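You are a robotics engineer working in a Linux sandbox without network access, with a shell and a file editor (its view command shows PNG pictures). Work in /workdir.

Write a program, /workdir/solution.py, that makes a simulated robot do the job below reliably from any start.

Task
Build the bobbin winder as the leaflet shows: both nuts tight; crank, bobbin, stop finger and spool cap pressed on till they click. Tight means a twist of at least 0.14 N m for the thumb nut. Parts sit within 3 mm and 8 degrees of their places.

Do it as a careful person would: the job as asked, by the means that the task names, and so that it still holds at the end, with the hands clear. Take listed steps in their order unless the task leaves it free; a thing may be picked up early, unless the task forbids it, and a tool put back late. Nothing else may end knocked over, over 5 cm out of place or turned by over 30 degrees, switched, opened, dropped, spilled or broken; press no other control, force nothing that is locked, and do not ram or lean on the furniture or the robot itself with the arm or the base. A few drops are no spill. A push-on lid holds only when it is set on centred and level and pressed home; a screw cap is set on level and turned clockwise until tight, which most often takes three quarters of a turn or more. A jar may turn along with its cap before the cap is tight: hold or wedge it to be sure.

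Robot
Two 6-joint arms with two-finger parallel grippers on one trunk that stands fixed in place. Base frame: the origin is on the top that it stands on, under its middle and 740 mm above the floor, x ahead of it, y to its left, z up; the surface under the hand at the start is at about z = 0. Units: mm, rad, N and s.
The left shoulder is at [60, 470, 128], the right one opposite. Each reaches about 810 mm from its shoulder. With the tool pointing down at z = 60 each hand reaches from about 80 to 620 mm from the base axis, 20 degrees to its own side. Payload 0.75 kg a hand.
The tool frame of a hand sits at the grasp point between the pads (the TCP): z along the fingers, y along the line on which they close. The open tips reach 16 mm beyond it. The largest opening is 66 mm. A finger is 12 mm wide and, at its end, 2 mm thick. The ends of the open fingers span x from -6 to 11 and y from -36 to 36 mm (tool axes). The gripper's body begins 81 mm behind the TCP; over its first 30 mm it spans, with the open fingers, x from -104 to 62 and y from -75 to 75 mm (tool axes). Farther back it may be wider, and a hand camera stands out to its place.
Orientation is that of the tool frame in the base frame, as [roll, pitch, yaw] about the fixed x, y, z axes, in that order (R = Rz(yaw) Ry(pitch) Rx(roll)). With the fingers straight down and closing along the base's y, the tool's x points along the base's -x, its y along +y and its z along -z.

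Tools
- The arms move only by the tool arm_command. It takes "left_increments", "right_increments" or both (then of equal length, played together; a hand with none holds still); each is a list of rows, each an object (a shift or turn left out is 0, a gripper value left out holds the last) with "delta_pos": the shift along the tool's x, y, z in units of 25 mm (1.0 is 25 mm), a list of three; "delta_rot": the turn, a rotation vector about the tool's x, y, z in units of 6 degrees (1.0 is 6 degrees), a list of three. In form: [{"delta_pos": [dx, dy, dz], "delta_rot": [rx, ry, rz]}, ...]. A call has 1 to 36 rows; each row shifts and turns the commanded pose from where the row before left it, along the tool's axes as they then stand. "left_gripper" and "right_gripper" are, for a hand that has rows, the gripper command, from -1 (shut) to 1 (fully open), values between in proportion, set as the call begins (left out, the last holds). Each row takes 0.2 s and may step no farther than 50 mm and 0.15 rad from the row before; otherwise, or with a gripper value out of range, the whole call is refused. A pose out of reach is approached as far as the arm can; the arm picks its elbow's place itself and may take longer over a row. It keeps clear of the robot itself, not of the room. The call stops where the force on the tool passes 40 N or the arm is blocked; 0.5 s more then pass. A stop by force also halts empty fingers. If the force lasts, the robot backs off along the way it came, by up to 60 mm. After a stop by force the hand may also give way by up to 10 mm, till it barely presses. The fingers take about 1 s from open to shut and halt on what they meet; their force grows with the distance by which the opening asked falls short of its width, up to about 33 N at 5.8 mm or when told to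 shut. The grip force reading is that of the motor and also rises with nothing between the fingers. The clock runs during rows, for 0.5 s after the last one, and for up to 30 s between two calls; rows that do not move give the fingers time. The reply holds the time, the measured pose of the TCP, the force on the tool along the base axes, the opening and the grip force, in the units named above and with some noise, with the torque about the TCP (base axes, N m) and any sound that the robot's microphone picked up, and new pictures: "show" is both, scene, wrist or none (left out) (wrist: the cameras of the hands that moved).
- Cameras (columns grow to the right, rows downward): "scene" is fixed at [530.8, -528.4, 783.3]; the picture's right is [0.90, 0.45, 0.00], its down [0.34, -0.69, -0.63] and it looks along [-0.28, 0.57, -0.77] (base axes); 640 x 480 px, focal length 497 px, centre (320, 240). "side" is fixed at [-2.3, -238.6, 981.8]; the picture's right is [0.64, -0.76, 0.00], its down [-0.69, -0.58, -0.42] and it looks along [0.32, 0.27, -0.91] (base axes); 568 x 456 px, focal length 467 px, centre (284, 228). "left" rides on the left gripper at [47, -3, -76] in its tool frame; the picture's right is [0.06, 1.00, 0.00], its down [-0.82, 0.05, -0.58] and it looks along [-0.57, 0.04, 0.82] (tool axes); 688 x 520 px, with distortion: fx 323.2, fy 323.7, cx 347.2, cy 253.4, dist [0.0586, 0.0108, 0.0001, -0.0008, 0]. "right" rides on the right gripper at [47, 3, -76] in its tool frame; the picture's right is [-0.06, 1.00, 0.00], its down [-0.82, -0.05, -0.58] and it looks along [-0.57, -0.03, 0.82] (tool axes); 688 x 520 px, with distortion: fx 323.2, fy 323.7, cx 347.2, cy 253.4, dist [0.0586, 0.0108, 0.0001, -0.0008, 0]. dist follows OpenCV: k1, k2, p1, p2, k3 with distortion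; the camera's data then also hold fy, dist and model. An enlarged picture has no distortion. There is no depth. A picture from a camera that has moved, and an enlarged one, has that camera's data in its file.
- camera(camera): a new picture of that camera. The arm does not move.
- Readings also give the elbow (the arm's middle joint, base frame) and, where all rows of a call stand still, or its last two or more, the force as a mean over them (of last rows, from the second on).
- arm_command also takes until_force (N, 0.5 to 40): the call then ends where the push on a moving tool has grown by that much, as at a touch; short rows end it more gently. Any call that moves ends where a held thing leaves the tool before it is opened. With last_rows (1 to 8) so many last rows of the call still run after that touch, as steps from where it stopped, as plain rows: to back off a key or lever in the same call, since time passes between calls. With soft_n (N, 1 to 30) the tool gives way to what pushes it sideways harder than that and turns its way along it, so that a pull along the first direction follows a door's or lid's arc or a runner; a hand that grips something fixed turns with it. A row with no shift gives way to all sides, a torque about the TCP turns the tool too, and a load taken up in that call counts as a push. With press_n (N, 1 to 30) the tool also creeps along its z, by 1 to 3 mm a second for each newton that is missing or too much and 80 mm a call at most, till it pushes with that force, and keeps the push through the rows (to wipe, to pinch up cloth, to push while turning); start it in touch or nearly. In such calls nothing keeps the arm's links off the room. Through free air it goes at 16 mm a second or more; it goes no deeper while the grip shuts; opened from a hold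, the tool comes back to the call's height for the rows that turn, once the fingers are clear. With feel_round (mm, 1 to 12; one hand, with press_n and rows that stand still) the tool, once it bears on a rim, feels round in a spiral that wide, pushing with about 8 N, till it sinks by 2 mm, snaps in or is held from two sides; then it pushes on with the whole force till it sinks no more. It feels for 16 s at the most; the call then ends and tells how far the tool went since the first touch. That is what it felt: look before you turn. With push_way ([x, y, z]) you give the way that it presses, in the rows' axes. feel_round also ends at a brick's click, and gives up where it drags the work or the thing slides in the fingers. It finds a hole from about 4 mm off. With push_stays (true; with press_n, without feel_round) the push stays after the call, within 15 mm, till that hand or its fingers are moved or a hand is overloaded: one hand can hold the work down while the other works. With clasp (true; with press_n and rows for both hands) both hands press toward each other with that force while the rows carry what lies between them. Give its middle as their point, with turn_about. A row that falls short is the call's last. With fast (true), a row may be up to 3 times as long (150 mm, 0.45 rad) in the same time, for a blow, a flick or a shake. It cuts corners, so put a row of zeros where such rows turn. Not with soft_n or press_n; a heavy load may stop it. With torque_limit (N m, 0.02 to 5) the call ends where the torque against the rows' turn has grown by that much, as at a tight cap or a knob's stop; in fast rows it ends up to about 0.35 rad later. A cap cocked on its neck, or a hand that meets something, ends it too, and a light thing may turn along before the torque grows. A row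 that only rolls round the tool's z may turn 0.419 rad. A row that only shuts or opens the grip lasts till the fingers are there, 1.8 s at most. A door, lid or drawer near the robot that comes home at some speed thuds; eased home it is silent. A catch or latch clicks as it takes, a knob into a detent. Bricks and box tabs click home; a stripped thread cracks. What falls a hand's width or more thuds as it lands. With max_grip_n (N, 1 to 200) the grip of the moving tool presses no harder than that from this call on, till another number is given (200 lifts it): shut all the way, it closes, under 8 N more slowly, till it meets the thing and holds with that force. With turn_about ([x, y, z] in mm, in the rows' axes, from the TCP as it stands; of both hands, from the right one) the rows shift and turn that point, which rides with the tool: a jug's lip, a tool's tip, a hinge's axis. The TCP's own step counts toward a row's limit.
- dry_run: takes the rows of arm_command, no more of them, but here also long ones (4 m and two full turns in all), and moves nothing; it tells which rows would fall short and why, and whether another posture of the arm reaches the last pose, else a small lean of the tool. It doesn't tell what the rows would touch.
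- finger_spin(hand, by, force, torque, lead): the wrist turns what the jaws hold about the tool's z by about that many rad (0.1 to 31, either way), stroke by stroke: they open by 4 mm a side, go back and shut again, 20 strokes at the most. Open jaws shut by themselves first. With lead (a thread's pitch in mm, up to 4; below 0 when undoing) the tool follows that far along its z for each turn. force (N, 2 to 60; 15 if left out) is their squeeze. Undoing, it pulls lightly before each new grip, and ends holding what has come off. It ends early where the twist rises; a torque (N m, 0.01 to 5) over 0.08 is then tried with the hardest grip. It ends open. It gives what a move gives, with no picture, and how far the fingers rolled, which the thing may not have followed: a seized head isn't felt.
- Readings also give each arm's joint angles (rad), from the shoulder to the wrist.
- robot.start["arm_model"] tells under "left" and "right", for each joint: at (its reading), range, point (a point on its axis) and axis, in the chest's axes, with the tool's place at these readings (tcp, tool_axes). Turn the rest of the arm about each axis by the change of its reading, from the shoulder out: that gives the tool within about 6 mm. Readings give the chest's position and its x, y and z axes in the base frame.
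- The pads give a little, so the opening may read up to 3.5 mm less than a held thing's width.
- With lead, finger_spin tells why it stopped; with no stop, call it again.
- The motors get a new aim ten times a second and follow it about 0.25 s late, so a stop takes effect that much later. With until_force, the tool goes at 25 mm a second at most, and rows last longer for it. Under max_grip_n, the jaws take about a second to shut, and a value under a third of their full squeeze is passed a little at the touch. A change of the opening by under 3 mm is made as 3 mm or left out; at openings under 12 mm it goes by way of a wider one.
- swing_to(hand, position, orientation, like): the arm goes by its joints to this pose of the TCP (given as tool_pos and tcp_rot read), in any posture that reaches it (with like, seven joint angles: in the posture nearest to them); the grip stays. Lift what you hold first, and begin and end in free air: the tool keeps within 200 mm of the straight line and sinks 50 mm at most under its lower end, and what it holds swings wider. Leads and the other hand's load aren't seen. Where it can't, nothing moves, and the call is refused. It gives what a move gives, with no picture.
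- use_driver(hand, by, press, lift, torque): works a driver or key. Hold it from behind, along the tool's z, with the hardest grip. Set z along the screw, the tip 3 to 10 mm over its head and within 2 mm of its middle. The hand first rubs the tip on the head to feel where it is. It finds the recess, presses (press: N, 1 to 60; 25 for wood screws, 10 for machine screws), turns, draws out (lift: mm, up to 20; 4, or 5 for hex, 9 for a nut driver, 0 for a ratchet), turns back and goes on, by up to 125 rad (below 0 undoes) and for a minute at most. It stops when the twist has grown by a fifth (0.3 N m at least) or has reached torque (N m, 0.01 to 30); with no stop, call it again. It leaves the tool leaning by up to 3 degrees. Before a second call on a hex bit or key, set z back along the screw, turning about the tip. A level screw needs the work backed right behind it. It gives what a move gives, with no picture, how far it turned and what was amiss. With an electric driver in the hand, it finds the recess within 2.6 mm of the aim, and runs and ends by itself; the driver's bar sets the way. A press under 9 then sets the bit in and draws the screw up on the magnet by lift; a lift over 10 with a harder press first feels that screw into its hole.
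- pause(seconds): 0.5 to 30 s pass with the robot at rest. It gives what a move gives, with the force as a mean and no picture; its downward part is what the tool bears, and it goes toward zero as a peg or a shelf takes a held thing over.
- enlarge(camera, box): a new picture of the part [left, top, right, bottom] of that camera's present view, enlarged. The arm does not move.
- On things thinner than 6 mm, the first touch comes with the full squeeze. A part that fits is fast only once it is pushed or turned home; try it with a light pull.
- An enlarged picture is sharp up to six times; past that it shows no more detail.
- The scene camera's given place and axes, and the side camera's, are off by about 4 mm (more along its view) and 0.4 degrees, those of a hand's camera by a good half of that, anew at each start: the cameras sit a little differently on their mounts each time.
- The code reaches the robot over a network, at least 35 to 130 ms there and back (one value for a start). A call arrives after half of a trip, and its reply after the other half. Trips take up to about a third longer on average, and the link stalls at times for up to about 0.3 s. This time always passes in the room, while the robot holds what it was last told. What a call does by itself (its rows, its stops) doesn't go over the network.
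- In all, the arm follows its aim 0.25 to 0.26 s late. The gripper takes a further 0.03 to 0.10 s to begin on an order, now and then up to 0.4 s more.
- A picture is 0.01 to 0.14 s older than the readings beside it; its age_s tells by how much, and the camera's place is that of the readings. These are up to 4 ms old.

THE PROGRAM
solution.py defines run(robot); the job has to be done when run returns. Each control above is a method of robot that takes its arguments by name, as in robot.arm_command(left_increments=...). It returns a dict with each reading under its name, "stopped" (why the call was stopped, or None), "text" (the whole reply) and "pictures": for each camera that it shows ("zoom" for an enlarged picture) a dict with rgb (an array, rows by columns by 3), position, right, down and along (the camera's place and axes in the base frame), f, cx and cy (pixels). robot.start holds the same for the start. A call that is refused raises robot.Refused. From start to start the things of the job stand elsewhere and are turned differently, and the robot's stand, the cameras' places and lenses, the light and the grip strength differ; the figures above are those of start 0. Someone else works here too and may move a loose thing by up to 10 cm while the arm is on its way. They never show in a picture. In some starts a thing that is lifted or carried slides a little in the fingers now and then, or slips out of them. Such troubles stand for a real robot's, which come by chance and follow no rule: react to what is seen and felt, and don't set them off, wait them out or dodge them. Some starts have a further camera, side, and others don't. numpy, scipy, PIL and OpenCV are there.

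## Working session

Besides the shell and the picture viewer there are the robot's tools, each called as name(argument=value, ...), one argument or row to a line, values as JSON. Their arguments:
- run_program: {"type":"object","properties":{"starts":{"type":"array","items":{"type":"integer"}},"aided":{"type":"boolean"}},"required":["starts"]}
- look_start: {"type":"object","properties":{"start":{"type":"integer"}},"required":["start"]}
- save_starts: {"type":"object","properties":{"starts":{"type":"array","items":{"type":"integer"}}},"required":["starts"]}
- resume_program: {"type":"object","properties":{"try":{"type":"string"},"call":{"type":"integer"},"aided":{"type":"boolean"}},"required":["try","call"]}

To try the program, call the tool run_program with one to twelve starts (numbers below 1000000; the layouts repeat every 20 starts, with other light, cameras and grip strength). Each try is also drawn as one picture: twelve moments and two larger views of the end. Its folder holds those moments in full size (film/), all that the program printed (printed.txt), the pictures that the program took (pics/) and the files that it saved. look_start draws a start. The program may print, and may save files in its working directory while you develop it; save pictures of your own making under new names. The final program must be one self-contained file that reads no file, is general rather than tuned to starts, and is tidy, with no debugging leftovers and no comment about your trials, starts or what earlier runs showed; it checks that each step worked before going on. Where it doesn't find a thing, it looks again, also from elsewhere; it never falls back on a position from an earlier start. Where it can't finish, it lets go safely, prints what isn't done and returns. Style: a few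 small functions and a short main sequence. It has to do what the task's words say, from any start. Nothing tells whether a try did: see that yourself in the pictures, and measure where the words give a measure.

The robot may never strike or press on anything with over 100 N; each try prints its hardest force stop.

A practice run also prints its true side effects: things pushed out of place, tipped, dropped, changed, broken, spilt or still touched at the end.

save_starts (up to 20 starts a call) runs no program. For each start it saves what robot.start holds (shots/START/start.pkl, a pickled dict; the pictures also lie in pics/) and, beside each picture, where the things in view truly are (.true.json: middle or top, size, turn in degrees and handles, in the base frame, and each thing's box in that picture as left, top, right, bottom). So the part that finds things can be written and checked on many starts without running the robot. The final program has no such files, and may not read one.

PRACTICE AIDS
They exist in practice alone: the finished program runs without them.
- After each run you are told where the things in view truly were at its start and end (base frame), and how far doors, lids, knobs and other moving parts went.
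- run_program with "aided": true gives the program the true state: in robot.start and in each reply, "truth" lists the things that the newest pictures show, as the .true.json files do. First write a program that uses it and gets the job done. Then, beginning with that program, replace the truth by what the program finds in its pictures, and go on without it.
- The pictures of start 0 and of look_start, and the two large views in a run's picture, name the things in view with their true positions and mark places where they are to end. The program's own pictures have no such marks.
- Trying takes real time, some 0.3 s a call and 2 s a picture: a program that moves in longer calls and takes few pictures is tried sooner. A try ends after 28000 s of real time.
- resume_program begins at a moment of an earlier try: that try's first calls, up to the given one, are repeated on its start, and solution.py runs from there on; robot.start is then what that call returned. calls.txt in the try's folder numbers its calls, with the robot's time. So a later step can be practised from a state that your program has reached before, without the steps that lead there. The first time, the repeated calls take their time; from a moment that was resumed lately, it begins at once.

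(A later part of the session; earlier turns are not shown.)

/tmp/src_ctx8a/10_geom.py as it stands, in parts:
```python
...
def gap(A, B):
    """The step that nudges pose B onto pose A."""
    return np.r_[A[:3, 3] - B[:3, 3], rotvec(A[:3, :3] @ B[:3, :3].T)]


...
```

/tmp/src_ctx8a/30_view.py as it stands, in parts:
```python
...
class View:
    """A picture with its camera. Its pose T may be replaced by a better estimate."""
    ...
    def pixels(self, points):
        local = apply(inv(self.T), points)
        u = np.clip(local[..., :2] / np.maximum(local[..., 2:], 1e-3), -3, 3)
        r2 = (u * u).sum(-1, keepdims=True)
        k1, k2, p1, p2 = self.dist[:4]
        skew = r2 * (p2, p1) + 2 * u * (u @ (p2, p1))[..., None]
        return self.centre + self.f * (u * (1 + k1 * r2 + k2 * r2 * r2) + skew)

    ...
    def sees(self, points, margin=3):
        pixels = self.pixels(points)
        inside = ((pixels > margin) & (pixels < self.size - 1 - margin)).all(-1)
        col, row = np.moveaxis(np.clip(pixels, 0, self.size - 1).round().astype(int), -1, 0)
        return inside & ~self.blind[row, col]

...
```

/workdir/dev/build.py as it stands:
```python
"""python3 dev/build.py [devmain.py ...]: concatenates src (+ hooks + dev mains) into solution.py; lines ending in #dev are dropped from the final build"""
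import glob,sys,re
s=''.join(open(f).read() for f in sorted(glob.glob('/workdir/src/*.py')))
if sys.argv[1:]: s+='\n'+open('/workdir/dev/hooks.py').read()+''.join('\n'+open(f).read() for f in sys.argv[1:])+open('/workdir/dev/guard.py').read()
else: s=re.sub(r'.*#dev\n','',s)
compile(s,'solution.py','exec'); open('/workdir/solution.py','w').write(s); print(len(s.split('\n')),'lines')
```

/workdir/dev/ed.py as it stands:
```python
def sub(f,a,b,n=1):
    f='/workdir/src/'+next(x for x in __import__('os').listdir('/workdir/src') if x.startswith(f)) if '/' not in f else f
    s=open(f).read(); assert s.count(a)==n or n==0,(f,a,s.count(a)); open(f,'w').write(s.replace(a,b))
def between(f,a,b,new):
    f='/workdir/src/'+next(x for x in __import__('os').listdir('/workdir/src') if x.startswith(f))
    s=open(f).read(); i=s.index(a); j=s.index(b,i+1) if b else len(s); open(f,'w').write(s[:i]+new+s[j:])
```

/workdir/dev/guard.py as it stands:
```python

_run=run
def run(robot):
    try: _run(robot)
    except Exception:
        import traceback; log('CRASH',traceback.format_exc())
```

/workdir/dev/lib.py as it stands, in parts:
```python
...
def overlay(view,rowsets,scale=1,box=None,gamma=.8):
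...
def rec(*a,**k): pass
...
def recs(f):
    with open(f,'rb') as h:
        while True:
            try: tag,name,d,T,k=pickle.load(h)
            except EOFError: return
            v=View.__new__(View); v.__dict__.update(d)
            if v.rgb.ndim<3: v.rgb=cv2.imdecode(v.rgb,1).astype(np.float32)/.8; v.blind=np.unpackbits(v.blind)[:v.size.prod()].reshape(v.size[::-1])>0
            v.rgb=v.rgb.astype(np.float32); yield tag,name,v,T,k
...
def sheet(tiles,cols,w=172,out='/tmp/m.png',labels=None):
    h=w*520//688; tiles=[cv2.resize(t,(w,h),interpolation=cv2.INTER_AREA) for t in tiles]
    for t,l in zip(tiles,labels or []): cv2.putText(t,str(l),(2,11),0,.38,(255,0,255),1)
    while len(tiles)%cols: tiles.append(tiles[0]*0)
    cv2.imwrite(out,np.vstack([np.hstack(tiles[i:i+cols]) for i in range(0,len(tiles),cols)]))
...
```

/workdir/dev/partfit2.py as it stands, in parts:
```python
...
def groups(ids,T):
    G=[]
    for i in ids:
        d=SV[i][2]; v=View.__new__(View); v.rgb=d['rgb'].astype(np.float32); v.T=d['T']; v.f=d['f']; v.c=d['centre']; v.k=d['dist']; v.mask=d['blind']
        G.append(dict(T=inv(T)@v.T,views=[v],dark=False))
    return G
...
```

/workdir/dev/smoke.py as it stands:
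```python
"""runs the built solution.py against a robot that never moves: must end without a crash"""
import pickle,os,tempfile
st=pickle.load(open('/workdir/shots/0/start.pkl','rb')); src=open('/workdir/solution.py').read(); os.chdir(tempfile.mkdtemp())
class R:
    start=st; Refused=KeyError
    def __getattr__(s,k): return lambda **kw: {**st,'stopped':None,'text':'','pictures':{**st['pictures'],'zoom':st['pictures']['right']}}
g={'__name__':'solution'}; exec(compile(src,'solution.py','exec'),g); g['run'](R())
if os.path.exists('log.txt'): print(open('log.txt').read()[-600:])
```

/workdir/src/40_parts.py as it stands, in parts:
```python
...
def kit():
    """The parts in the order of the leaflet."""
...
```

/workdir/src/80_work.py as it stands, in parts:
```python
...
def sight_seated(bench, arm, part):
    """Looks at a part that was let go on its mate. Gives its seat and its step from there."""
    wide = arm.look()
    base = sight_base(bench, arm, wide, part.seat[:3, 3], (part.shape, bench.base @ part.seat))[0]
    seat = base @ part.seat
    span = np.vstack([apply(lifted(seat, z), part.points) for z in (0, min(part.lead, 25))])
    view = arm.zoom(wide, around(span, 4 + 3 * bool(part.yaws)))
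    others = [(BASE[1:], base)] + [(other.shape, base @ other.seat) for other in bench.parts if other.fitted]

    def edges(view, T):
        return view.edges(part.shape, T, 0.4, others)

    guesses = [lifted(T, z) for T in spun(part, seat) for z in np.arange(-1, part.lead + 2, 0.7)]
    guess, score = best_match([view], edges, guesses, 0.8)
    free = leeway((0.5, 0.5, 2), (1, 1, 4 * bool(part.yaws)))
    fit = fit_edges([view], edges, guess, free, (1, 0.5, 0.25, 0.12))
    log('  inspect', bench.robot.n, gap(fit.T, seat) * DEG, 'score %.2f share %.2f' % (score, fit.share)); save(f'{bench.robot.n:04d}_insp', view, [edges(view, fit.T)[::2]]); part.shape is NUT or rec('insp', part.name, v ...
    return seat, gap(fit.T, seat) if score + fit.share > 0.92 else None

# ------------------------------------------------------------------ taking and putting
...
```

run_program(
  starts=[80,81,82,83,84,85,86,87],
)

```text
start 80: the program ran to its end; ended at 2375 s after 1505 calls; force stops 0; side effects: none; picture: runs/039_start80/film.png
truly, at the start (base frame, mm): drive wheel middle [409.0, -213.0, 24.0], turned -56.0 degrees; idler hub middle [338.0, 364.0, 7.0], turned 83.0 degrees; rubber tyre middle [362.0, 229.0, 5.0], turned -157.0 degrees; spindle middle [430.0, 352.0, 23.0], turned 24.0 degrees; bridge plate middle [338.0, -53.0, 16.0], turned -100.0 degrees; spool pin middle [296.0, 150.0, 49.0], turned -89.0 degrees; felt pad middle [294.0, 254.0, 20.0], turned -89.0 degrees; thread spool middle [203.0, 394.0, 26.0], turned -97.0 degrees; thread guide middle [295.0, 202.0, 32.0], turned -89.0 degrees; thumb nut middle [481.0, -251.0, 7.0], turned 100.0 degrees; thumb nut middle [267.0, -340.0, 7.0], turned 145.0 degrees; crank middle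 [185.0, -277.0, 8.0], turned 6.0 degrees; bobbin middle [325.0, 68.0, 6.0], turned 76.0 degrees; stop finger middle [277.0, -193.0, 6.0], turned -72.0 degrees; spool cap middle [59.0, -181.0, 6.0], turned -130.0 degrees; pin rest middle [295.0, 202.0, 13.0], turned -89.0 degrees
truly, at the end (base frame, mm): drive wheel middle [206.0, -65.0, 42.0], turned -8.0 degrees; idler hub middle [300.0, 234.0, 21.0], turned 60.0 degrees; rubber tyre middle [362.0, 229.0, 5.0], turned -157.0 degrees; spindle middle [206.0, 4.0, 41.0], turned -80.0 degrees; bridge plate middle [205.0, -39.0, 38.0], turned -90.0 degrees; spool pin middle [252.0, 64.0, 19.0], turned 125.0 degrees; felt pad middle [294.0, 253.0, 24.0], turned -92.0 degrees; thread spool middle [203.0, 394.0, 26.0], turned -97.0 degrees; thread guide middle [276.0, 96.0, 5.0], turned -180.0 degrees; thumb nut middle [481.0, -251.0, 7.0], turned 100.0 degrees; thumb nut middle [206.0, -109.0, 49.0], turned -31.0 degrees; crank middle [205.0, -80.0, 73.0], turned -91.0 degrees; bobbin middle [206.0, 4.0, 56.0], turned -111.0 degrees; stop finger middle [317.0, -96.0, 6.0], turned -107.0 degrees; spool cap middle [59.0, -181.0, 6.0], turned -130.0 degrees; pin rest middle [294.0, 202.0, 13.0], turned -89.0 degrees
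idler hub: dropped
lost idler hub the idler hub was not found
bridge plate: dropped
thumb nut: dropped
lost thumb nut the thumb nut did not get tight
bobbin: dropped
bobbin: the bobbin is not where it was
crank: dropped
stop finger: dropped
lost stop finger the stop finger was not found
thread guide: dropped
lost thread guide the thread guide is out of reach
spool pin: dropped
spool pin: the fingers did not get to the spool pin
lost spool pin the spool pin is out of reach
Not fitted: idler hub, rubber tyre, thumb nut, thumb nut, stop finger, thread guide, spool pin, felt pad, thread spool, spool cap

start 81: the program ran to its end; ended at 1687 s after 1159 calls; force stops 0; side effects: none; picture: runs/039_start81/film.png
truly, at the start (base frame, mm): drive wheel middle [405.0, -365.0, 24.0], turned -83.0 degrees; idler hub middle [133.0, 292.0, 7.0], turned 68.0 degrees; rubber tyre middle [193.0, 203.0, 5.0], turned -76.0 degrees; spindle middle [443.0, 161.0, 23.0], turned -126.0 degrees; bridge plate middle [366.0, 75.0, 16.0], turned -88.0 degrees; spool pin middle [347.0, 249.0, 49.0], turned -85.0 degrees; felt pad middle [338.0, 353.0, 20.0], turned -85.0 degrees; thread spool middle [440.0, 271.0, 26.0], turned -18.0 degrees; thread guide middle [343.0, 301.0, 32.0], turned -85.0 degrees; thumb nut middle [106.0, -141.0, 7.0], turned 42.0 degrees; thumb nut middle [427.0, -126.0, 7.0], turned 151.0 degrees; crank middle [459.0, -55.0, 8.0], turned -8.0 degrees; bobbin middle [467.0, -3.0, 6.0], turned -31.0 degrees; stop finger middle [242.0, -160.0, 6.0], turned -108.0 degrees; spool cap middle [331.0, -250.0, 6.0], turned -41.0 degrees; bridge rest middle [366.0, 76.0, 6.0], turned -88.0 degrees
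truly, at the end (base frame, mm): drive wheel middle [256.0, -15.0, 42.0], turned 2.0 degrees; rubber tyre middle [256.0, 28.0, 26.0], turned -100.0 degrees; spindle middle [256.0, 54.0, 41.0], turned 17.0 degrees; bridge plate middle [363.0, 36.0, 4.0], turned -92.0 degrees; spool pin middle [288.0, 125.0, 57.0], turned -98.0 degrees; felt pad middle [322.0, 281.0, 9.0], turned -62.0 degrees; thread spool middle [288.0, 125.0, 56.0], turned -121.0 degrees; thread guide middle [302.0, 92.0, 40.0], turned -90.0 degrees; thumb nut middle [106.0, -141.0, 7.0], turned 42.0 degrees; thumb nut middle [427.0, -126.0, 7.0], turned 151.0 degrees; crank middle [256.0, -30.0, 73.0], turned -90.0 degrees; bobbin middle [256.0, 54.0, 56.0], turned -106.0 degrees; stop finger middle [276.0, -90.0, 22.0], turned -100.0 degrees; spool cap middle [288.0, 125.0, 93.0], turned 17.0 degrees; pin rest middle [347.0, 297.0, 13.0], turned -85.0 degrees; bridge rest middle [434.0, 116.0, 6.0], turned -33.0 degrees
drive wheel: dropped
idler hub: dropped
spindle: dropped
bridge plate: dropped
lost bridge plate the bridge plate was not found
bobbin: dropped
stop finger: dropped
lost stop finger the stop finger is out of reach
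felt pad: dropped
felt pad: the fingers did not get to the felt pad
lost felt pad the felt pad is out of reach
thread spool: the thread spool is not where it was
Not fitted: bridge plate, thumb nut, thumb nut, stop finger, felt pad

start 82: the program ran to its end; ended at 2060 s after 1424 calls; force stops 0; side effects: none; picture: runs/039_start82/film.png
truly, at the start (base frame, mm): drive wheel middle [424.0, -408.0, 24.0], turned 165.0 degrees; idler hub middle [377.0, -52.0, 7.0], turned 179.0 degrees; rubber tyre middle [429.0, -37.0, 5.0], turned -53.0 degrees; spindle middle [290.0, 199.0, 23.0], turned -159.0 degrees; bridge plate middle [372.0, -198.0, 16.0], turned -64.0 degrees; spool pin middle [357.0, 37.0, 49.0], turned -89.0 degrees; felt pad middle [356.0, 141.0, 20.0], turned -89.0 degrees; thread spool middle [252.0, 136.0, 26.0], turned 23.0 degrees; thread guide middle [356.0, 89.0, 32.0], turned -89.0 degrees; thumb nut middle [199.0, -506.0, 7.0], turned 75.0 degrees; thumb nut middle [106.0, -160.0, 7.0], turned 3.0 degrees; crank middle [329.0, -433.0, 8.0], turned -150.0 degrees; bobbin middle [184.0, 230.0, 6.0], turned -6.0 degrees; stop finger middle [227.0, -334.0, 6.0], turned -83.0 degrees; spool cap middle [256.0, -420.0, 6.0], turned -151.0 degrees; pin rest middle [356.0, 89.0, 13.0], turned -89.0 degrees
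truly, at the end (base frame, mm): drive wheel middle [202.0, -166.0, 42.0], turned -102.0 degrees; idler hub middle [203.0, -123.0, 25.0], turned 43.0 degrees; rubber tyre middle [203.0, -122.0, 26.0], turned -164.0 degrees; spindle middle [238.0, 109.0, 9.0], turned -87.0 degrees; bridge plate middle [202.0, -140.0, 38.0], turned -91.0 degrees; spool pin middle [237.0, -27.0, 57.0], turned -110.0 degrees; felt pad middle [225.0, -52.0, 18.0], turned -96.0 degrees; thread spool middle [237.0, -27.0, 56.0], turned -153.0 degrees; thread guide middle [250.0, -61.0, 40.0], turned 91.0 degrees; thumb nut middle [201.0, -211.0, 48.0], turned 145.0 degrees; thumb nut middle [106.0, -160.0, 7.0], turned 3.0 degrees; crank middle [202.0, -182.0, 73.0], turned -90.0 degrees; bobbin middle [184.0, 230.0, 6.0], turned -6.0 degrees; stop finger middle [231.0, -98.0, 56.0], turned -91.0 degrees; spool cap middle [237.0, -27.0, 93.0], turned -46.0 degrees; bridge rest middle [371.0, -198.0, 6.0], turned -64.0 degrees
drive wheel: dropped
rubber tyre: dropped
spindle: dropped
spindle: stopped in row 6 (left hand): the held thing left the tool; the commanded pose is now the measured one
lost spindle the spindle is out of reach
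thumb nut: dropped
crank: the fingers did not get to the crank
crank: dropped
thread guide: dropped
felt pad: dropped
felt pad: stopped in row 9 (left hand): the held thing left the tool; the commanded pose is now the measured one
lost felt pad the felt pad was not found
thread spool: the thread spool is not where it was
thread spool: dropped
spool cap: dropped
Not fitted: spindle, thumb nut, bobbin, felt pad

start 83: the program ran to its end; ended at 2044 s after 1419 calls; force stops 0; side effects: none; picture: runs/039_start83/film.png
truly, at the start (base frame, mm): drive wheel middle [445.0, -398.0, 24.0], turned -63.0 degrees; idler hub middle [469.0, 110.0, 7.0], turned -45.0 degrees; rubber tyre middle [179.0, 83.0, 5.0], turned -136.0 degrees; spindle middle [328.0, 304.0, 23.0], turned -13.0 degrees; bridge plate middle [406.0, -43.0, 16.0], turned -90.0 degrees; spool pin middle [407.0, 93.0, 49.0], turned -85.0 degrees; felt pad middle [398.0, 197.0, 20.0], turned -85.0 degrees; thread spool middle [123.0, -12.0, 26.0], turned 86.0 degrees; thread guide middle [403.0, 145.0, 32.0], turned -85.0 degrees; thumb nut middle [231.0, -403.0, 7.0], turned -140.0 degrees; thumb nut middle [390.0, -325.0, 7.0], turned 85.0 degrees; crank middle [92.0, -240.0, 8.0], turned -53.0 degrees; bobbin middle [371.0, -164.0, 6.0], turned 36.0 degrees; stop finger middle [259.0, -286.0, 6.0], turned 79.0 degrees; spool cap middle [447.0, -267.0, 6.0], turned 103.0 degrees; bridge rest middle [406.0, -42.0, 6.0], turned -90.0 degrees
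truly, at the end (base frame, mm): drive wheel middle [256.0, -115.0, 42.0], turned -18.0 degrees; idler hub middle [256.0, -72.0, 25.0], turned -139.0 degrees; rubber tyre middle [233.0, -3.0, 21.0], turned -138.0 degrees; spindle middle [256.0, -46.0, 41.0], turned -56.0 degrees; bridge plate middle [342.0, -47.0, 4.0], turned -90.0 degrees; spool pin middle [288.0, 25.0, 57.0], turned -92.0 degrees; felt pad middle [269.0, 46.0, 18.0], turned 151.0 degrees; thread spool middle [288.0, 25.0, 56.0], turned -164.0 degrees; thread guide middle [302.0, -8.0, 40.0], turned 89.0 degrees; thumb nut middle [231.0, -403.0, 7.0], turned -140.0 degrees; thumb nut middle [390.0, -325.0, 7.0], turned 85.0 degrees; crank middle [256.0, -130.0, 73.0], turned -90.0 degrees; bobbin middle [344.0, -110.0, 18.0], turned 90.0 degrees; stop finger middle [284.0, -46.0, 56.0], turned -90.0 degrees; spool cap middle [288.0, 25.0, 93.0], turned 149.0 degrees; pin rest middle [404.0, 146.0, 13.0], turned -83.0 degrees
idler hub: dropped
rubber tyre: dropped
spindle: dropped
bridge plate: dropped
lost bridge plate the bridge plate is out of reach
bobbin: dropped
lost bobbin the bobbin was not found
thread guide: dropped
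felt pad: dropped
felt pad: the felt pad is not where it was
felt pad: stopped in row 18 (left hand): the held thing left the tool; the commanded pose is now the measured one
lost felt pad the felt pad was not found
thread spool: dropped
Not fitted: bridge plate, thumb nut, thumb nut, bobbin, felt pad

start 84: the program ran to its end; ended at 2172 s after 1406 calls; force stops 0; side effects: none; picture: runs/039_start84/film.png
truly, at the start (base frame, mm): drive wheel middle [183.0, -165.0, 24.0], turned -143.0 degrees; idler hub middle [332.0, 287.0, 7.0], turned -74.0 degrees; rubber tyre middle [247.0, 416.0, 5.0], turned 3.0 degrees; spindle middle [93.0, 273.0, 23.0], turned -128.0 degrees; bridge plate middle [305.0, 46.0, 16.0], turned -104.0 degrees; spool pin middle [237.0, 242.0, 49.0], turned -106.0 degrees; felt pad middle [266.0, 341.0, 20.0], turned -106.0 degrees; thread spool middle [156.0, 319.0, 26.0], turned 134.0 degrees; thread guide middle [251.0, 292.0, 32.0], turned -106.0 degrees; thumb nut middle [150.0, -367.0, 7.0], turned 90.0 degrees; thumb nut middle [195.0, -250.0, 7.0], turned 89.0 degrees; crank middle [305.0, -91.0, 8.0], turned -33.0 degrees; bobbin middle [327.0, 232.0, 6.0], turned 144.0 degrees; stop finger middle [196.0, -336.0, 6.0], turned -59.0 degrees; spool cap middle [-27.0, -82.0, 6.0], turned 71.0 degrees; bridge rest middle [305.0, 47.0, 6.0], turned -104.0 degrees
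truly, at the end (base frame, mm): drive wheel middle [176.0, -125.0, 31.0], turned -144.0 degrees; idler hub middle [156.0, 28.0, 25.0], turned -143.0 degrees; rubber tyre middle [156.0, 28.0, 26.0], turned -57.0 degrees; spindle middle [155.0, 54.0, 41.0], turned -121.0 degrees; bridge plate middle [179.0, -7.0, 33.0], turned -84.0 degrees; spool pin middle [188.0, 125.0, 57.0], turned 145.0 degrees; felt pad middle [188.0, 125.0, 32.0], turned -151.0 degrees; thread spool middle [188.0, 125.0, 60.0], turned 75.0 degrees; thread guide middle [264.0, 272.0, 11.0], turned 149.0 degrees; thumb nut middle [150.0, -367.0, 7.0], turned 90.0 degrees; thumb nut middle [195.0, -250.0, 7.0], turned 89.0 degrees; crank middle [305.0, -91.0, 8.0], turned -33.0 degrees; bobbin middle [154.0, 53.0, 56.0], turned 120.0 degrees; stop finger middle [183.0, 54.0, 56.0], turned -89.0 degrees; spool cap middle [188.0, 125.0, 93.0], turned 48.0 degrees; pin rest middle [250.0, 290.0, 13.0], turned -107.0 degrees
drive wheel: dropped
lost drive wheel the drive wheel was not found
rubber tyre: dropped
bridge plate: dropped
bridge plate: the bridge plate is not where it was
bridge plate: the bridge plate is not where it was
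bridge plate: the bridge plate is not where it was
bridge plate: the bridge plate is not where it was
bridge plate: the bridge plate is not where it was
bridge plate: the bridge plate is not where it was
bridge plate: the bridge plate is not where it was
bridge plate: the bridge plate is not where it was
bridge plate: the bridge plate is not where it was
bridge plate: the bridge plate is not where it was
bridge plate: the bridge plate is not where it was
lost bridge plate the bridge plate could not be fitted
thread guide: dropped
thread guide: the fingers missed the thread guide
thread guide: the fingers missed the thread guide
thread guide: the fingers missed the thread guide
thread guide: the fingers missed the thread guide
thread guide: the fingers missed the thread guide
thread guide: the fingers missed the thread guide
thread guide: the fingers missed the thread guide
thread guide: the fingers missed the thread guide
thread guide: the fingers missed the thread guide
thread guide: the fingers missed the thread guide
thread guide: the fingers missed the thread guide
lost thread guide the thread guide could not be fitted
spool pin: dropped
thread spool: dropped
spool cap: dropped
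Not fitted: drive wheel, bridge plate, thumb nut, thumb nut, crank, thread guide

start 85: the program ran to its end; ended at 1409 s after 993 calls; force stops 0; side effects: none; picture: runs/039_start85/film.png
truly, at the start (base frame, mm): drive wheel middle [154.0, -146.0, 24.0], turned -42.0 degrees; idler hub middle [110.0, 215.0, 7.0], turned -63.0 degrees; rubber tyre middle [366.0, 39.0, 5.0], turned -74.0 degrees; spindle middle [447.0, 327.0, 23.0], turned -20.0 degrees; bridge plate middle [451.0, -52.0, 16.0], turned -102.0 degrees; spool pin middle [246.0, 121.0, 49.0], turned -118.0 degrees; felt pad middle [295.0, 213.0, 20.0], turned -118.0 degrees; thread spool middle [252.0, 340.0, 26.0], turned -132.0 degrees; thread guide middle [270.0, 167.0, 32.0], turned -118.0 degrees; thumb nut middle [371.0, -157.0, 7.0], turned 141.0 degrees; thumb nut middle [351.0, -269.0, 7.0], turned -50.0 degrees; crank middle [414.0, -374.0, 8.0], turned 126.0 degrees; bobbin middle [369.0, 170.0, 6.0], turned -102.0 degrees; stop finger middle [152.0, -353.0, 6.0], turned -44.0 degrees; spool cap middle [209.0, -273.0, 6.0], turned 122.0 degrees; pin rest middle [270.0, 167.0, 13.0], turned -118.0 degrees
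truly, at the end (base frame, mm): drive wheel middle [256.0, -115.0, 42.0], turned -58.0 degrees; idler hub middle [256.0, -72.0, 25.0], turned -65.0 degrees; rubber tyre middle [256.0, -72.0, 26.0], turned -157.0 degrees; spindle middle [256.0, -46.0, 41.0], turned -83.0 degrees; bridge plate middle [335.0, -53.0, 11.0], turned -90.0 degrees; spool pin middle [288.0, 25.0, 57.0], turned -122.0 degrees; felt pad middle [288.0, 25.0, 32.0], turned -91.0 degrees; thread spool middle [287.0, 25.0, 60.0], turned 120.0 degrees; thread guide middle [302.0, -8.0, 40.0], turned -89.0 degrees; thumb nut middle [371.0, -157.0, 7.0], turned 141.0 degrees; thumb nut middle [351.0, -269.0, 7.0], turned -50.0 degrees; crank middle [256.0, -130.0, 73.0], turned -91.0 degrees; bobbin middle [256.0, -46.0, 56.0], turned 84.0 degrees; stop finger middle [283.0, -46.0, 56.0], turned -88.0 degrees; spool cap middle [288.0, 25.0, 93.0], turned 123.0 degrees; pin rest middle [271.0, 168.0, 13.0], turned -118.0 degrees
rubber tyre: dropped
bridge plate: dropped
lost bridge plate the bridge plate was not found
bobbin: dropped
felt pad: dropped
thread spool: dropped
Not fitted: bridge plate, thumb nut, thumb nut

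start 86: the program ran to its end; ended at 1931 s after 1319 calls; force stops 4, the hardest at 40 N; side effects: none; picture: runs/039_start86/film.png
truly, at the start (base frame, mm): drive wheel middle [200.0, -366.0, 24.0], turned 61.0 degrees; idler hub middle [250.0, 251.0, 7.0], turned -20.0 degrees; rubber tyre middle [206.0, 186.0, 5.0], turned 107.0 degrees; spindle middle [397.0, 27.0, 23.0], turned -168.0 degrees; bridge plate middle [291.0, -60.0, 16.0], turned -76.0 degrees; spool pin middle [304.0, 76.0, 49.0], turned -86.0 degrees; felt pad middle [296.0, 180.0, 20.0], turned -86.0 degrees; thread spool middle [85.0, 149.0, 26.0], turned -137.0 degrees; thread guide middle [300.0, 128.0, 32.0], turned -86.0 degrees; thumb nut middle [385.0, -180.0, 7.0], turned -36.0 degrees; thumb nut middle [259.0, -215.0, 7.0], turned 132.0 degrees; crank middle [348.0, -355.0, 8.0], turned -112.0 degrees; bobbin middle [304.0, 237.0, 6.0], turned 50.0 degrees; stop finger middle [255.0, -297.0, 6.0], turned -87.0 degrees; spool cap middle [373.0, 104.0, 6.0], turned -149.0 degrees; pin rest middle [300.0, 128.0, 13.0], turned -86.0 degrees
truly, at the end (base frame, mm): drive wheel middle [154.0, -74.0, 42.0], turned 105.0 degrees; idler hub middle [154.0, -31.0, 25.0], turned -88.0 degrees; rubber tyre middle [183.0, 90.0, 26.0], turned 105.0 degrees; spindle middle [154.0, -5.0, 41.0], turned -137.0 degrees; bridge plate middle [154.0, -48.0, 38.0], turned -90.0 degrees; spool pin middle [187.0, 66.0, 57.0], turned -106.0 degrees; felt pad middle [296.0, 176.0, 20.0], turned -87.0 degrees; thread spool middle [85.0, 149.0, 26.0], turned -137.0 degrees; thread guide middle [200.0, 32.0, 40.0], turned -90.0 degrees; thumb nut middle [385.0, -180.0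, 7.0], turned -36.0 degrees; thumb nut middle [153.0, -119.0, 48.0], turned 97.0 degrees; crank middle [154.0, -90.0, 73.0], turned -90.0 degrees; bobbin middle [154.0, -5.0, 56.0], turned 4.0 degrees; stop finger middle [181.0, -5.0, 55.0], turned 89.0 degrees; spool cap middle [373.0, 104.0, 6.0], turned -149.0 degrees; thread cone middle [550.0, 475.0, 57.0], turned -20.0 degrees
idler hub: dropped
rubber tyre: dropped
lost rubber tyre the rubber tyre was not found
bobbin: dropped
crank: dropped
stop finger: dropped
lost stop finger the stop finger did not go home
lost spool pin the spool pin did not go home
Not fitted: rubber tyre, thumb nut, stop finger, spool pin, felt pad, thread spool, spool cap

start 87: the program ran to its end; ended at 1217 s after 821 calls; force stops 1, the hardest at 40 N; side effects: none; picture: runs/039_start87/film.png
truly, at the start (base frame, mm): drive wheel middle [273.0, -411.0, 24.0], turned -28.0 degrees; idler hub middle [461.0, 238.0, 7.0], turned 114.0 degrees; rubber tyre middle [205.0, 328.0, 5.0], turned -120.0 degrees; spindle middle [326.0, 246.0, 23.0], turned -100.0 degrees; bridge plate middle [383.0, 69.0, 16.0], turned -87.0 degrees; spool pin middle [394.0, 209.0, 49.0], turned -92.0 degrees; felt pad middle [398.0, 313.0, 20.0], turned -92.0 degrees; thread spool middle [463.0, 437.0, 26.0], turned -65.0 degrees; thread guide middle [396.0, 261.0, 32.0], turned -92.0 degrees; thumb nut middle [150.0, -71.0, 7.0], turned 68.0 degrees; thumb nut middle [382.0, -239.0, 7.0], turned 37.0 degrees; crank middle [216.0, -213.0, 8.0], turned -85.0 degrees; bobbin middle [259.0, 250.0, 6.0], turned -51.0 degrees; stop finger middle [98.0, -298.0, 6.0], turned 23.0 degrees; spool cap middle [402.0, -77.0, 6.0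], turned -22.0 degrees; winder base middle [270.0, 30.0, 29.0], turned -90.0 degrees
truly, at the end (base frame, mm): drive wheel middle [256.0, -15.0, 42.0], turned 68.0 degrees; idler hub middle [256.0, 28.0, 25.0], turned 45.0 degrees; rubber tyre middle [256.0, 28.0, 26.0], turned -169.0 degrees; spindle middle [256.0, 54.0, 41.0], turned -129.0 degrees; bridge plate middle [359.0, 20.0, 4.0], turned -91.0 degrees; spool pin middle [288.0, 125.0, 57.0], turned -130.0 degrees; felt pad middle [288.0, 125.0, 32.0], turned 150.0 degrees; thread spool middle [288.0, 125.0, 60.0], turned -125.0 degrees; thread guide middle [302.0, 92.0, 40.0], turned -91.0 degrees; thumb nut middle [150.0, -71.0, 7.0], turned 68.0 degrees; thumb nut middle [382.0, -239.0, 7.0], turned 37.0 degrees; crank middle [255.0, -31.0, 73.0], turned -93.0 degrees; bobbin middle [256.0, 54.0, 56.0], turned -172.0 degrees; stop finger middle [283.0, 54.0, 56.0], turned -93.0 degrees; spool cap middle [288.0, 125.0, 93.0], turned -22.0 degrees; pin rest middle [398.0, 256.0, 13.0], turned -93.0 degrees
drive wheel: dropped
drive wheel: stopped in row 7 (right hand): the held thing left the tool; the commanded pose is now the measured one
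idler hub: dropped
bridge plate: dropped
lost bridge plate the bridge plate is out of reach
bobbin: dropped
crank: the fingers did not get to the crank
felt pad: dropped
Not fitted: bridge plate, thumb nut, thumb nut
```

```bash
cd /workdir; grep -c DROPPED runs/039_*/log.txt | tr '\n' ' '; grep -h RECOVERED runs/039_*/log.txt | sort | uniq -c | tr '\n' ' '; echo; for s in 82 83 87; do echo == $s; grep -B4 "^TROUBLE.*held thing" runs/039_start$s/log.txt | grep -v "call \|dry" | sed 's/stopped in \(row [0-9]*\).*measured one/\1/' | cut -c1-170; done; for d in $(grep -l "held thing" runs/03[0-8]_*/log.txt); do echo == $d;  grep -B4 "^TROUBLE.*held thing" $d | grep -v "call \|dry" | sed 's/stopped in \(row [0-9]*\).*measured one/\1/' | cut -c1-170; done
```

```text
runs/039_start80/log.txt:8 runs/039_start81/log.txt:7 runs/039_start82/log.txt:9 runs/039_start83/log.txt:8 runs/039_start84/log.txt:7 runs/039_start85/log.txt:5 runs/039_start86/log.txt:5 runs/039_start87/log.txt:5       5 RECOVERED bobbin       1 RECOVERED bridge plate       3 RECOVERED crank       3 RECOVERED drive wheel       2 RECOVERED felt pad       4 RECOVERED idler hub       4 RECOVERED rubber tyre       2 RECOVERED spindle       2 RECOVERED spool cap       1 RECOVERED spool pin       2 RECOVERED thread guide       4 RECOVERED thread spool       1 RECOVERED thumb nut 
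== 82
PLAN spindle left 282 [200.    80.     8.36] yaw 341 341 lean 90
  seen 287 [-0.42 -0.37  0.24  0.3   0.85  0.12] score 0.47 share 0.80
  grasp [-0.81  0.04 -0.22  0.17 -0.12 -0.5 ] width 16.7
TROUBLE 295 row 6 (array([261.89, 105.21,  69.15]), 0.0)
--
  base 960 [-0.62  3.6   0.01 -1.77 -0.48 -0.05] share 0.78
  mate spool pin [-0.02 -0.01 -0.  ] share 0.85
   engage True 967 [-0.62 -0.52 -3.03  0.5  -0.07 -0.34] F [-2.2  7.5  4.6] w 32.8
TROUBLE 968 row 9 (array([244.18, -27.05,  68.56]), 28.1)
== 83
  base 944 [-3.11 -0.92 -1.99  1.85 -1.08  0.01] share 0.62
  mate spool pin [ 0.3  -0.73  0.02] share 0.75
   engage True 955 [-0.3   0.17 -4.13  0.29 -0.01  0.02] F [-0.7  3.6  5.2] w 32.9
TROUBLE 956 row 18 (array([286.8 ,  27.71,  25.83]), 29.1)
== 87
PLAN drive wheel right 115 seated yaw 30 105 lean -0
  seen 120 [ 0.63  1.04  0.98  0.26 -0.28 -0.  ] score 0.82 share 0.79
  grasp [ 0.41  0.09  0.    0.16 -0.35 -0.22] width 12.8
TROUBLE 128 row 7 (array([ 270.53, -200.44,   53.39]), 0.0)
== runs/031_start40/log.txt
  seen 845 [-0.77 -0.39  0.6   2.38 -1.46 -0.22] score 0.65 share 0.73
  grasp [ 6.93  0.61  8.    3.81  0.83 -0.29] width 11.7
  held 863 [ 0.07 -1.63 -2.73  1.69 -4.34  0.12] tilt 4.6 share 0.61 0.58 pinch [-3.59 -1.23 16.08]
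TROUBLE 866 row 5 (array([ 182.68, -265.48,   12.87]), 0.0)
== runs/031_start44/log.txt
PLAN idler hub left 133 seated yaw 330 270 lean -0
  seen 140 [-0.4  -0.99 -1.21 -0.9  -0.98  0.  ] score 0.84 share 0.68
  grasp [-0.86 -0.54  0.58  0.23 -0.03 -0.33] width 20.3
TROUBLE 150 row 7 (array([268.51, 178.41,  46.47]), 0.0)
== runs/038_start61/log.txt
PLAN crank right 830 seated yaw 60 90 lean -0
  seen 835 [ 1.1   1.24 -1.92 -0.37 -0.21  0.6 ] score 0.68 share 0.71
  grasp [-0.82 -0.03  0.17  0.48 -0.13 -0.49] width 16.8
TROUBLE 847 row 7 (array([278.28,   7.65,  74.13]), 0.0)
--
PLAN crank right 863 [ 160.   -120.      8.73] yaw 6 6 lean 90
  seen 870 [-0.74 -0.22 -1.09  0.32 -1.61 -0.08] score 0.72 share 0.76
  grasp [-0.64 -0.21  1.07  0.02 -0.4  -0.21] width 13.1
TROUBLE 880 row 6 (array([346.8 , -44.26,  25.98]), 0.0)
```

```bash
cd /workdir; seg(){ awk -v a="DROPPED $2" 'index($0,a)==1{p=1} p{print; if(/^CHECKPOINT/) exit}' runs/039_start$1/log.txt | grep -v "call \|dry\|press z" | cut -c1-150 | head -${3:-14}; echo; }; seg 83 "rubber tyre"; seg 80 "thumb nut" 22; seg 86 "stop finger" 22; seg 80 "stop finger"; seg 81 "bridge plate"; seg 85 "bridge plate"; seg 83 "bridge plate";  seg 82 "spindle"; seg 80 "thread guide"; seg 81 "stop finger"
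```

```text
DROPPED rubber tyre 242 [265.05 -47.31  65.89] in base frame [-7.58 21.37 65.89]
TROUBLE 242 dropped (array([265.05, -47.31,  65.89]), 43.3)
  base 247 [ 0.23  1.48 -0.69  0.41 -0.16  0.24] share 0.73
  inspect 248 [  0.74   1.76 -19.66   2.18  -0.55  -0.  ] score 0.59 share 0.61
RECOVERED rubber tyre
CHECKPOINT 2 248 clock 380.0 12:37:33 cpu 81

DROPPED thumb nut 409 [ 239.91 -201.48   50.69] in base frame [  17.68 -182.82   50.69]
TROUBLE 409 dropped (array([ 239.91, -201.48,   50.69]), 32.7)
  found thumb nut 0.68 [ 278.63 -305.4     0.64] tilt 0
PLAN thumb nut right 417 seated yaw 30 120 lean -0
  seen 422 [-0.61 -1.39 -2.12 -0.13  0.3   0.  ] score 0.81 share 0.73
  grasp [ 1.8   1.07  1.18  0.12 -0.47  0.52] width 20.8
  held 432 [ 0.22 -0.07  0.45  0.2   0.3   0.01] tilt 0.1 share 0.83 0.83 pinch [ 4.06 -0.06 12.81]
  base 433 [-0.03  0.18 -0.2   0.48  0.15 -0.08] share 0.81
   engage True 437 [-0.04 -0.88 -5.74 -0.65  0.5  -0.03] F [-3.9 -9.2 -0.8] w 20.8
  base 447 [-0.86 -0.01 -0.3   0.23  0.27 -0.1 ] share 0.79
  inspect 448 [ 0.23  0.23 -2.35 -0.04 -0.67 -0.  ] score 0.82 share 0.83
   stroke 458 [0.73 0.48 5.4 ] q6 2.68 [ 0.9 -1.5 -0.2] -0.03 20.8 False
  base 464 [ 0.21  0.09 -0.36  0.27  0.22 -0.  ] share 0.78
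  inspect 465 [ 0.68  0.89 -2.39  0.2  -0.17  0.  ] score 0.78 share 0.82
   stroke 474 [0.18 1.08 6.54] q6 2.70 [2.2 2.  2.3] 0.01 20.5 False
  base 480 [-0.09 -0.26 -0.56  0.24  0.21  0.01] share 0.78
  inspect 481 [ 0.71  0.78 -2.42  0.33 -0.03 -0.  ] score 0.80 share 0.81
   stroke 490 [0.86 0.75 6.66] q6 2.69 [ 0.2 -1.2 -0.4] 0.01 21.1 False
  base 496 [ 0.13  0.22 -0.44  0.26  0.23  0.01] share 0.78
  inspect 497 [ 0.88  0.75 -2.56  0.05 -0.04  0.  ] score 0.76 share 0.82
   stroke 506 [0.49 0.54 7.06] q6 2.69 [-0.1 -2.  -0.7] -0.01 20.8 False
  base 512 [-0.06  0.18 -0.53  0.28  0.26  0.02] share 0.78

DROPPED stop finger 857 [236.08 -73.48  60.09] in base frame [ 66.92 -45.75  60.09]
TROUBLE 857 dropped (array([236.08, -73.48,  60.09]), 24.8)
  found stop finger 0.77 [ 245.27 -175.98    0.31] tilt 0
PLAN stop finger right 865 seated yaw 50 0 lean -0
  seen 870 [ 0.3   0.57  0.97  0.17 -0.1  -0.49] score 0.71 share 0.70
  grasp [ 3.23  4.1   1.79  0.51 -0.33  0.11] width 12.8
  held 880 [-0.57 -0.06 -0.51 -0.26 -0.5  -0.02] tilt 0.4 share 0.77 0.78 pinch [ 7.54 -0.08 12.37]
  base 881 [-1.    0.45  0.04 -0.01 -0.46 -0.04] share 0.80
   engage True 894 [ 0.38 -0.6  -5.39 -0.23  0.37  0.02] F [ 0.8 -0.2  3.8] w 12.8
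   down lead 8.0 895 [ 0.31 -0.52 -7.87 -0.29 -0.03  0.01] F [ 1.3  5.6 14. ] w 12.8
  base 902 [ 0.81  0.08 -0.08 -0.31  0.94  0.  ] share 0.70
  inspect 903 [-0.94 -0.46  0.45  0.36 -2.94  0.1 ] score 0.75 share 0.71
  base 929 [-0.3   0.23 -0.41 -0.33  0.1  -0.13] share 0.68
  inspect 930 [-0.61 -0.44  0.7   0.55 -1.39  1.41] score 0.75 share 0.71
  base 953 [ 0.36 -0.25 -0.26 -0.42  0.72  0.06] share 0.68
  inspect 954 [-0.88 -0.52  0.54  0.25 -2.09  1.56] score 0.78 share 0.73
  base 977 [ 0.11 -0.06 -0.05 -0.4   0.74  0.03] share 0.68
  inspect 978 [-0.98 -0.36  0.61  0.35 -2.04  0.63] score 0.78 share 0.70
  base 1000 [-0.57 -0.16 -0.08 -0.22  0.08 -0.04] share 0.69
  inspect 1001 [-0.22 -0.38  0.05 -0.85 -0.79  1.46] score 0.76 share 0.68
  base 1022 [ 0.31  0.15 -0.22 -0.4   0.76 -0.01] share 0.70
  inspect 1023 [-0.88 -0.39  0.76  0.36 -2.82  0.73] score 0.75 share 0.71

DROPPED stop finger 1094 [276.6  -33.91  59.77] in base frame [ 56.18 -15.44  59.77]
TROUBLE 1094 dropped (array([276.6 , -33.91,  59.77]), 24.8)
FAILED stop finger the stop finger was not found
   SHORT 1282 ['left hand out of reach, approached as far as the arm can: row 7 (row 7: joint 5 at its end (1 is at the shoulder); short by 7.0 mm and
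CHECKPOINT 9 1284 clock 2065.9 13:12:48 cpu 317

DROPPED bridge plate 366 [279.14  -1.57  80.28] in base frame [ 10.54 -32.67  80.28]
TROUBLE 366 dropped (array([279.14,  -1.57,  80.28]), 39.0)
  base 371 [ 0.18  0.06  0.06 -0.07  0.09  0.09] share 0.80
  inspect 372 [ 0.76  0.76 -2.66  1.93  0.91 -2.15] score 0.08 share 0.29
FAILED bridge plate the bridge plate was not found
   SHORT 558 ['left hand out of reach, approached as far as the arm can: row 7 (row 7: joint 5 at its end (1 is at the shoulder); short by 5.0 mm and 
CHECKPOINT 4 560 clock 819.4 12:46:31 cpu 170

DROPPED bridge plate 275 [254.28 -52.34  73.24] in base frame [-13.11  15.93  73.24]
TROUBLE 275 dropped (array([254.28, -52.34,  73.24]), 39.1)
  base 280 [ 0.22  1.98  0.37 -0.01 -0.51  0.01] share 0.74
  inspect 281 [ 0.05  0.72  6.97 -0.05  0.03  0.  ] score 0.12 share 0.40
FAILED bridge plate the bridge plate was not found
CHECKPOINT 4 458 clock 662.8 12:43:28 cpu 141

DROPPED bridge plate 347 [292.83 -44.55  81.01] in base frame [20.05 24.42 81.01]
TROUBLE 347 dropped (array([292.83, -44.55,  81.01]), 39.1)
  found bridge plate 0.75 [346.11 -45.2   -0.13] tilt 0
FAILED bridge plate the bridge plate is out of reach
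CHECKPOINT 4 360 clock 540.0 12:40:17 cpu 99

DROPPED spindle 274 [262.24  93.07  66.6 ] in base frame [ 34.59 213.93  66.6 ]
TROUBLE 274 dropped (array([262.24,  93.07,  66.6 ]), 28.6)
  found spindle 0.47 [295.16 128.47   7.49] tilt 90
PLAN spindle left 282 [200.    80.     8.36] yaw 341 341 lean 90
  seen 287 [-0.42 -0.37  0.24  0.3   0.85  0.12] score 0.47 share 0.80
  grasp [-0.81  0.04 -0.22  0.17 -0.12 -0.5 ] width 16.7
TROUBLE 295 stopped in row 6 (left hand): the held thing left the tool; the commanded pose is now the measured one (array([261.89, 105.21,  69.15]), 0
  found spindle 0.44 [264.22 116.06   8.4 ] tilt 90
FAILED spindle the spindle is out of reach
CHECKPOINT 3 308 clock 470.0 12:39:08 cpu 95

DROPPED thread guide 1298 [270.05  66.98  65.01] in base frame [50.02 85.47 65.01]
TROUBLE 1298 dropped (array([270.05,  66.98,  65.01]), 16.8)
  base 1303 [ 0.28 -0.51 -0.67  0.27  0.27 -0.23] share 0.76
  inspect 1304 [ 0.01  0.85  6.9  -1.22  1.32 -0.02] score 0.02 share 0.46
  found thread guide 0.53 [275.71 121.2    2.64] tilt 90
FAILED thread guide the thread guide is out of reach
CHECKPOINT 10 1316 clock 2110.1 13:13:34 cpu 323

DROPPED stop finger 748 [292.64 -32.74 101.57] in base frame [ 23.37 -65.04 101.57]
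TROUBLE 748 dropped (array([292.64, -32.74, 101.57]), 25.0)
  found stop finger 0.43 [284.73 -99.86   4.46] tilt 0
FAILED stop finger the stop finger is out of reach
CHECKPOINT 9 885 clock 1300.1 12:57:10 cpu 278
```

```bash
cd /workdir; export OMP_NUM_THREADS=1; cat > /tmp/t6.py <<'EOF'
exec(open('dev/lib.py').read())
C=[(80,'idler hub',1,(300,234,21)),(80,'stop finger',9,(317,-96,6)),(80,'thread guide',10,(276,96,5)),(81,'bridge plate',4,(363,36,4)),(81,'stop finger',9,(276,-90,22)),(82,'spindle',3,(238,109,9)),(82,'felt pad',12,(225,-52,18)),(83,'felt pad',12,(269,46,18)),(83,'bobbin',7,(344,-110,18)),(84,'drive wheel',0,(176,-125,31)),(85,'bridge plate',4,(335,-53,11)),(86,'rubber tyre',2,(183,90,26))]
tiles=[];lab=[]
for s,name,k,at in C:
    names=[p.name for p in kit()]; groups=[]; on=k==0; first=True
    for tag,n,v,T,kk in recs(f'runs/039_start{s}/rec.pkl'):
        if tag in('seen','held','insp'):
            if n==name: groups=[]; on=True
            elif groups and on: on=False
        elif on and len(groups)<4 or on and tag=='patch' and len(groups)==4 and first:
            v.rgb=v.rgb.astype(np.float16)
            if tag=='survey': groups.append([v.__dict__])
            elif groups: groups[-1].append(v.__dict__)
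        elif tag=='survey' and on: first=False
    pickle.dump(groups,open(f'/tmp/lost_{s}_{k}.pkl','wb'))
    best=None
    for g in groups:
        for d in g:
            v=View.__new__(View); v.__dict__.update(d)
            if v.sees(np.array([at]),40).all():
                sc=v.f[0]/norm(v.eye-at)
                if best is None or sc>best[0]: best=sc,v
    if best:
        sc,v=best; v.rgb=v.rgb.astype(np.float32); c=v.pixels(np.array(at)); h=sc*(110 if k==4 else 50)
        im=cv2.warpAffine(overlay(v,[]),np.array([[130/h,0,172-c[0]*130/h],[0,130/h,130-c[1]*130/h]]),(344,260)); tiles.append(im); lab.append(f'{s} {name}')
sheet(tiles,4,340,'/tmp/a.png',lab)
EOF
time python3 -W ignore /tmp/t6.py
```

```text
real	0m43.610s
user	0m39.329s
sys	0m3.953s
```

View /tmp/a.png

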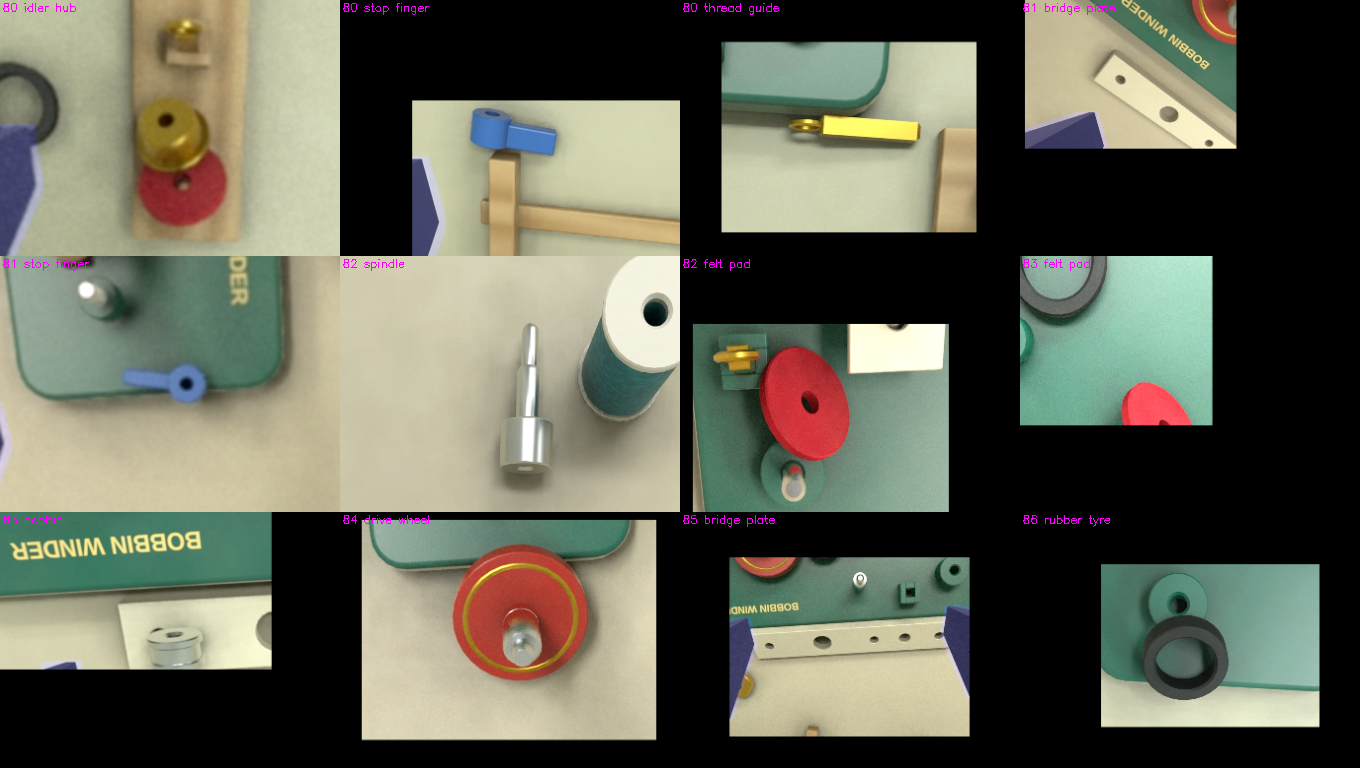

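```bash
cd /workdir; export OMP_NUM_THREADS=1; grep -h "^  inspect" runs/03[138]_*/log.txt | tr -d '[]' | awk '{print $5}' | sort -g | head -4 | tr '\n' ' '; grep -h "^  inspect" runs/03[138]_*/log.txt | tr -d '[]' | awk '{print sqrt($3*$3+$4*$4), $5,$10,$12}' | sort -g | tail -5;  cat > /tmp/e5.py <<'EOF'
exec(open('dev/ed.py').read())
sub('80','''    return seat, gap(fit.T, seat) if score + fit.share > 0.92 else None
''','''    step = gap(fit.T, seat)
    return seat, step if score + fit.share > 0.92 and step[2] > -4.5 and norm(step[:2]) < 5 else None
''')
EOF
python3 /tmp/e5.py; python3 dev/build.py dev/m_none.py; python3 -W ignore dev/smoke.py | tail -3
```

```text
-3.2 -2.22 -1.5 -1.42 1.49215 7.53 0.69 0.64
1.56474 2.02 0.93 0.79
1.6411 1.75 0.87 0.85
1.79137 1.21 0.84 0.83
1.87673 1.39 0.82 0.86
1904 lines
FAILED 24 the base was not found
END 0.0
```

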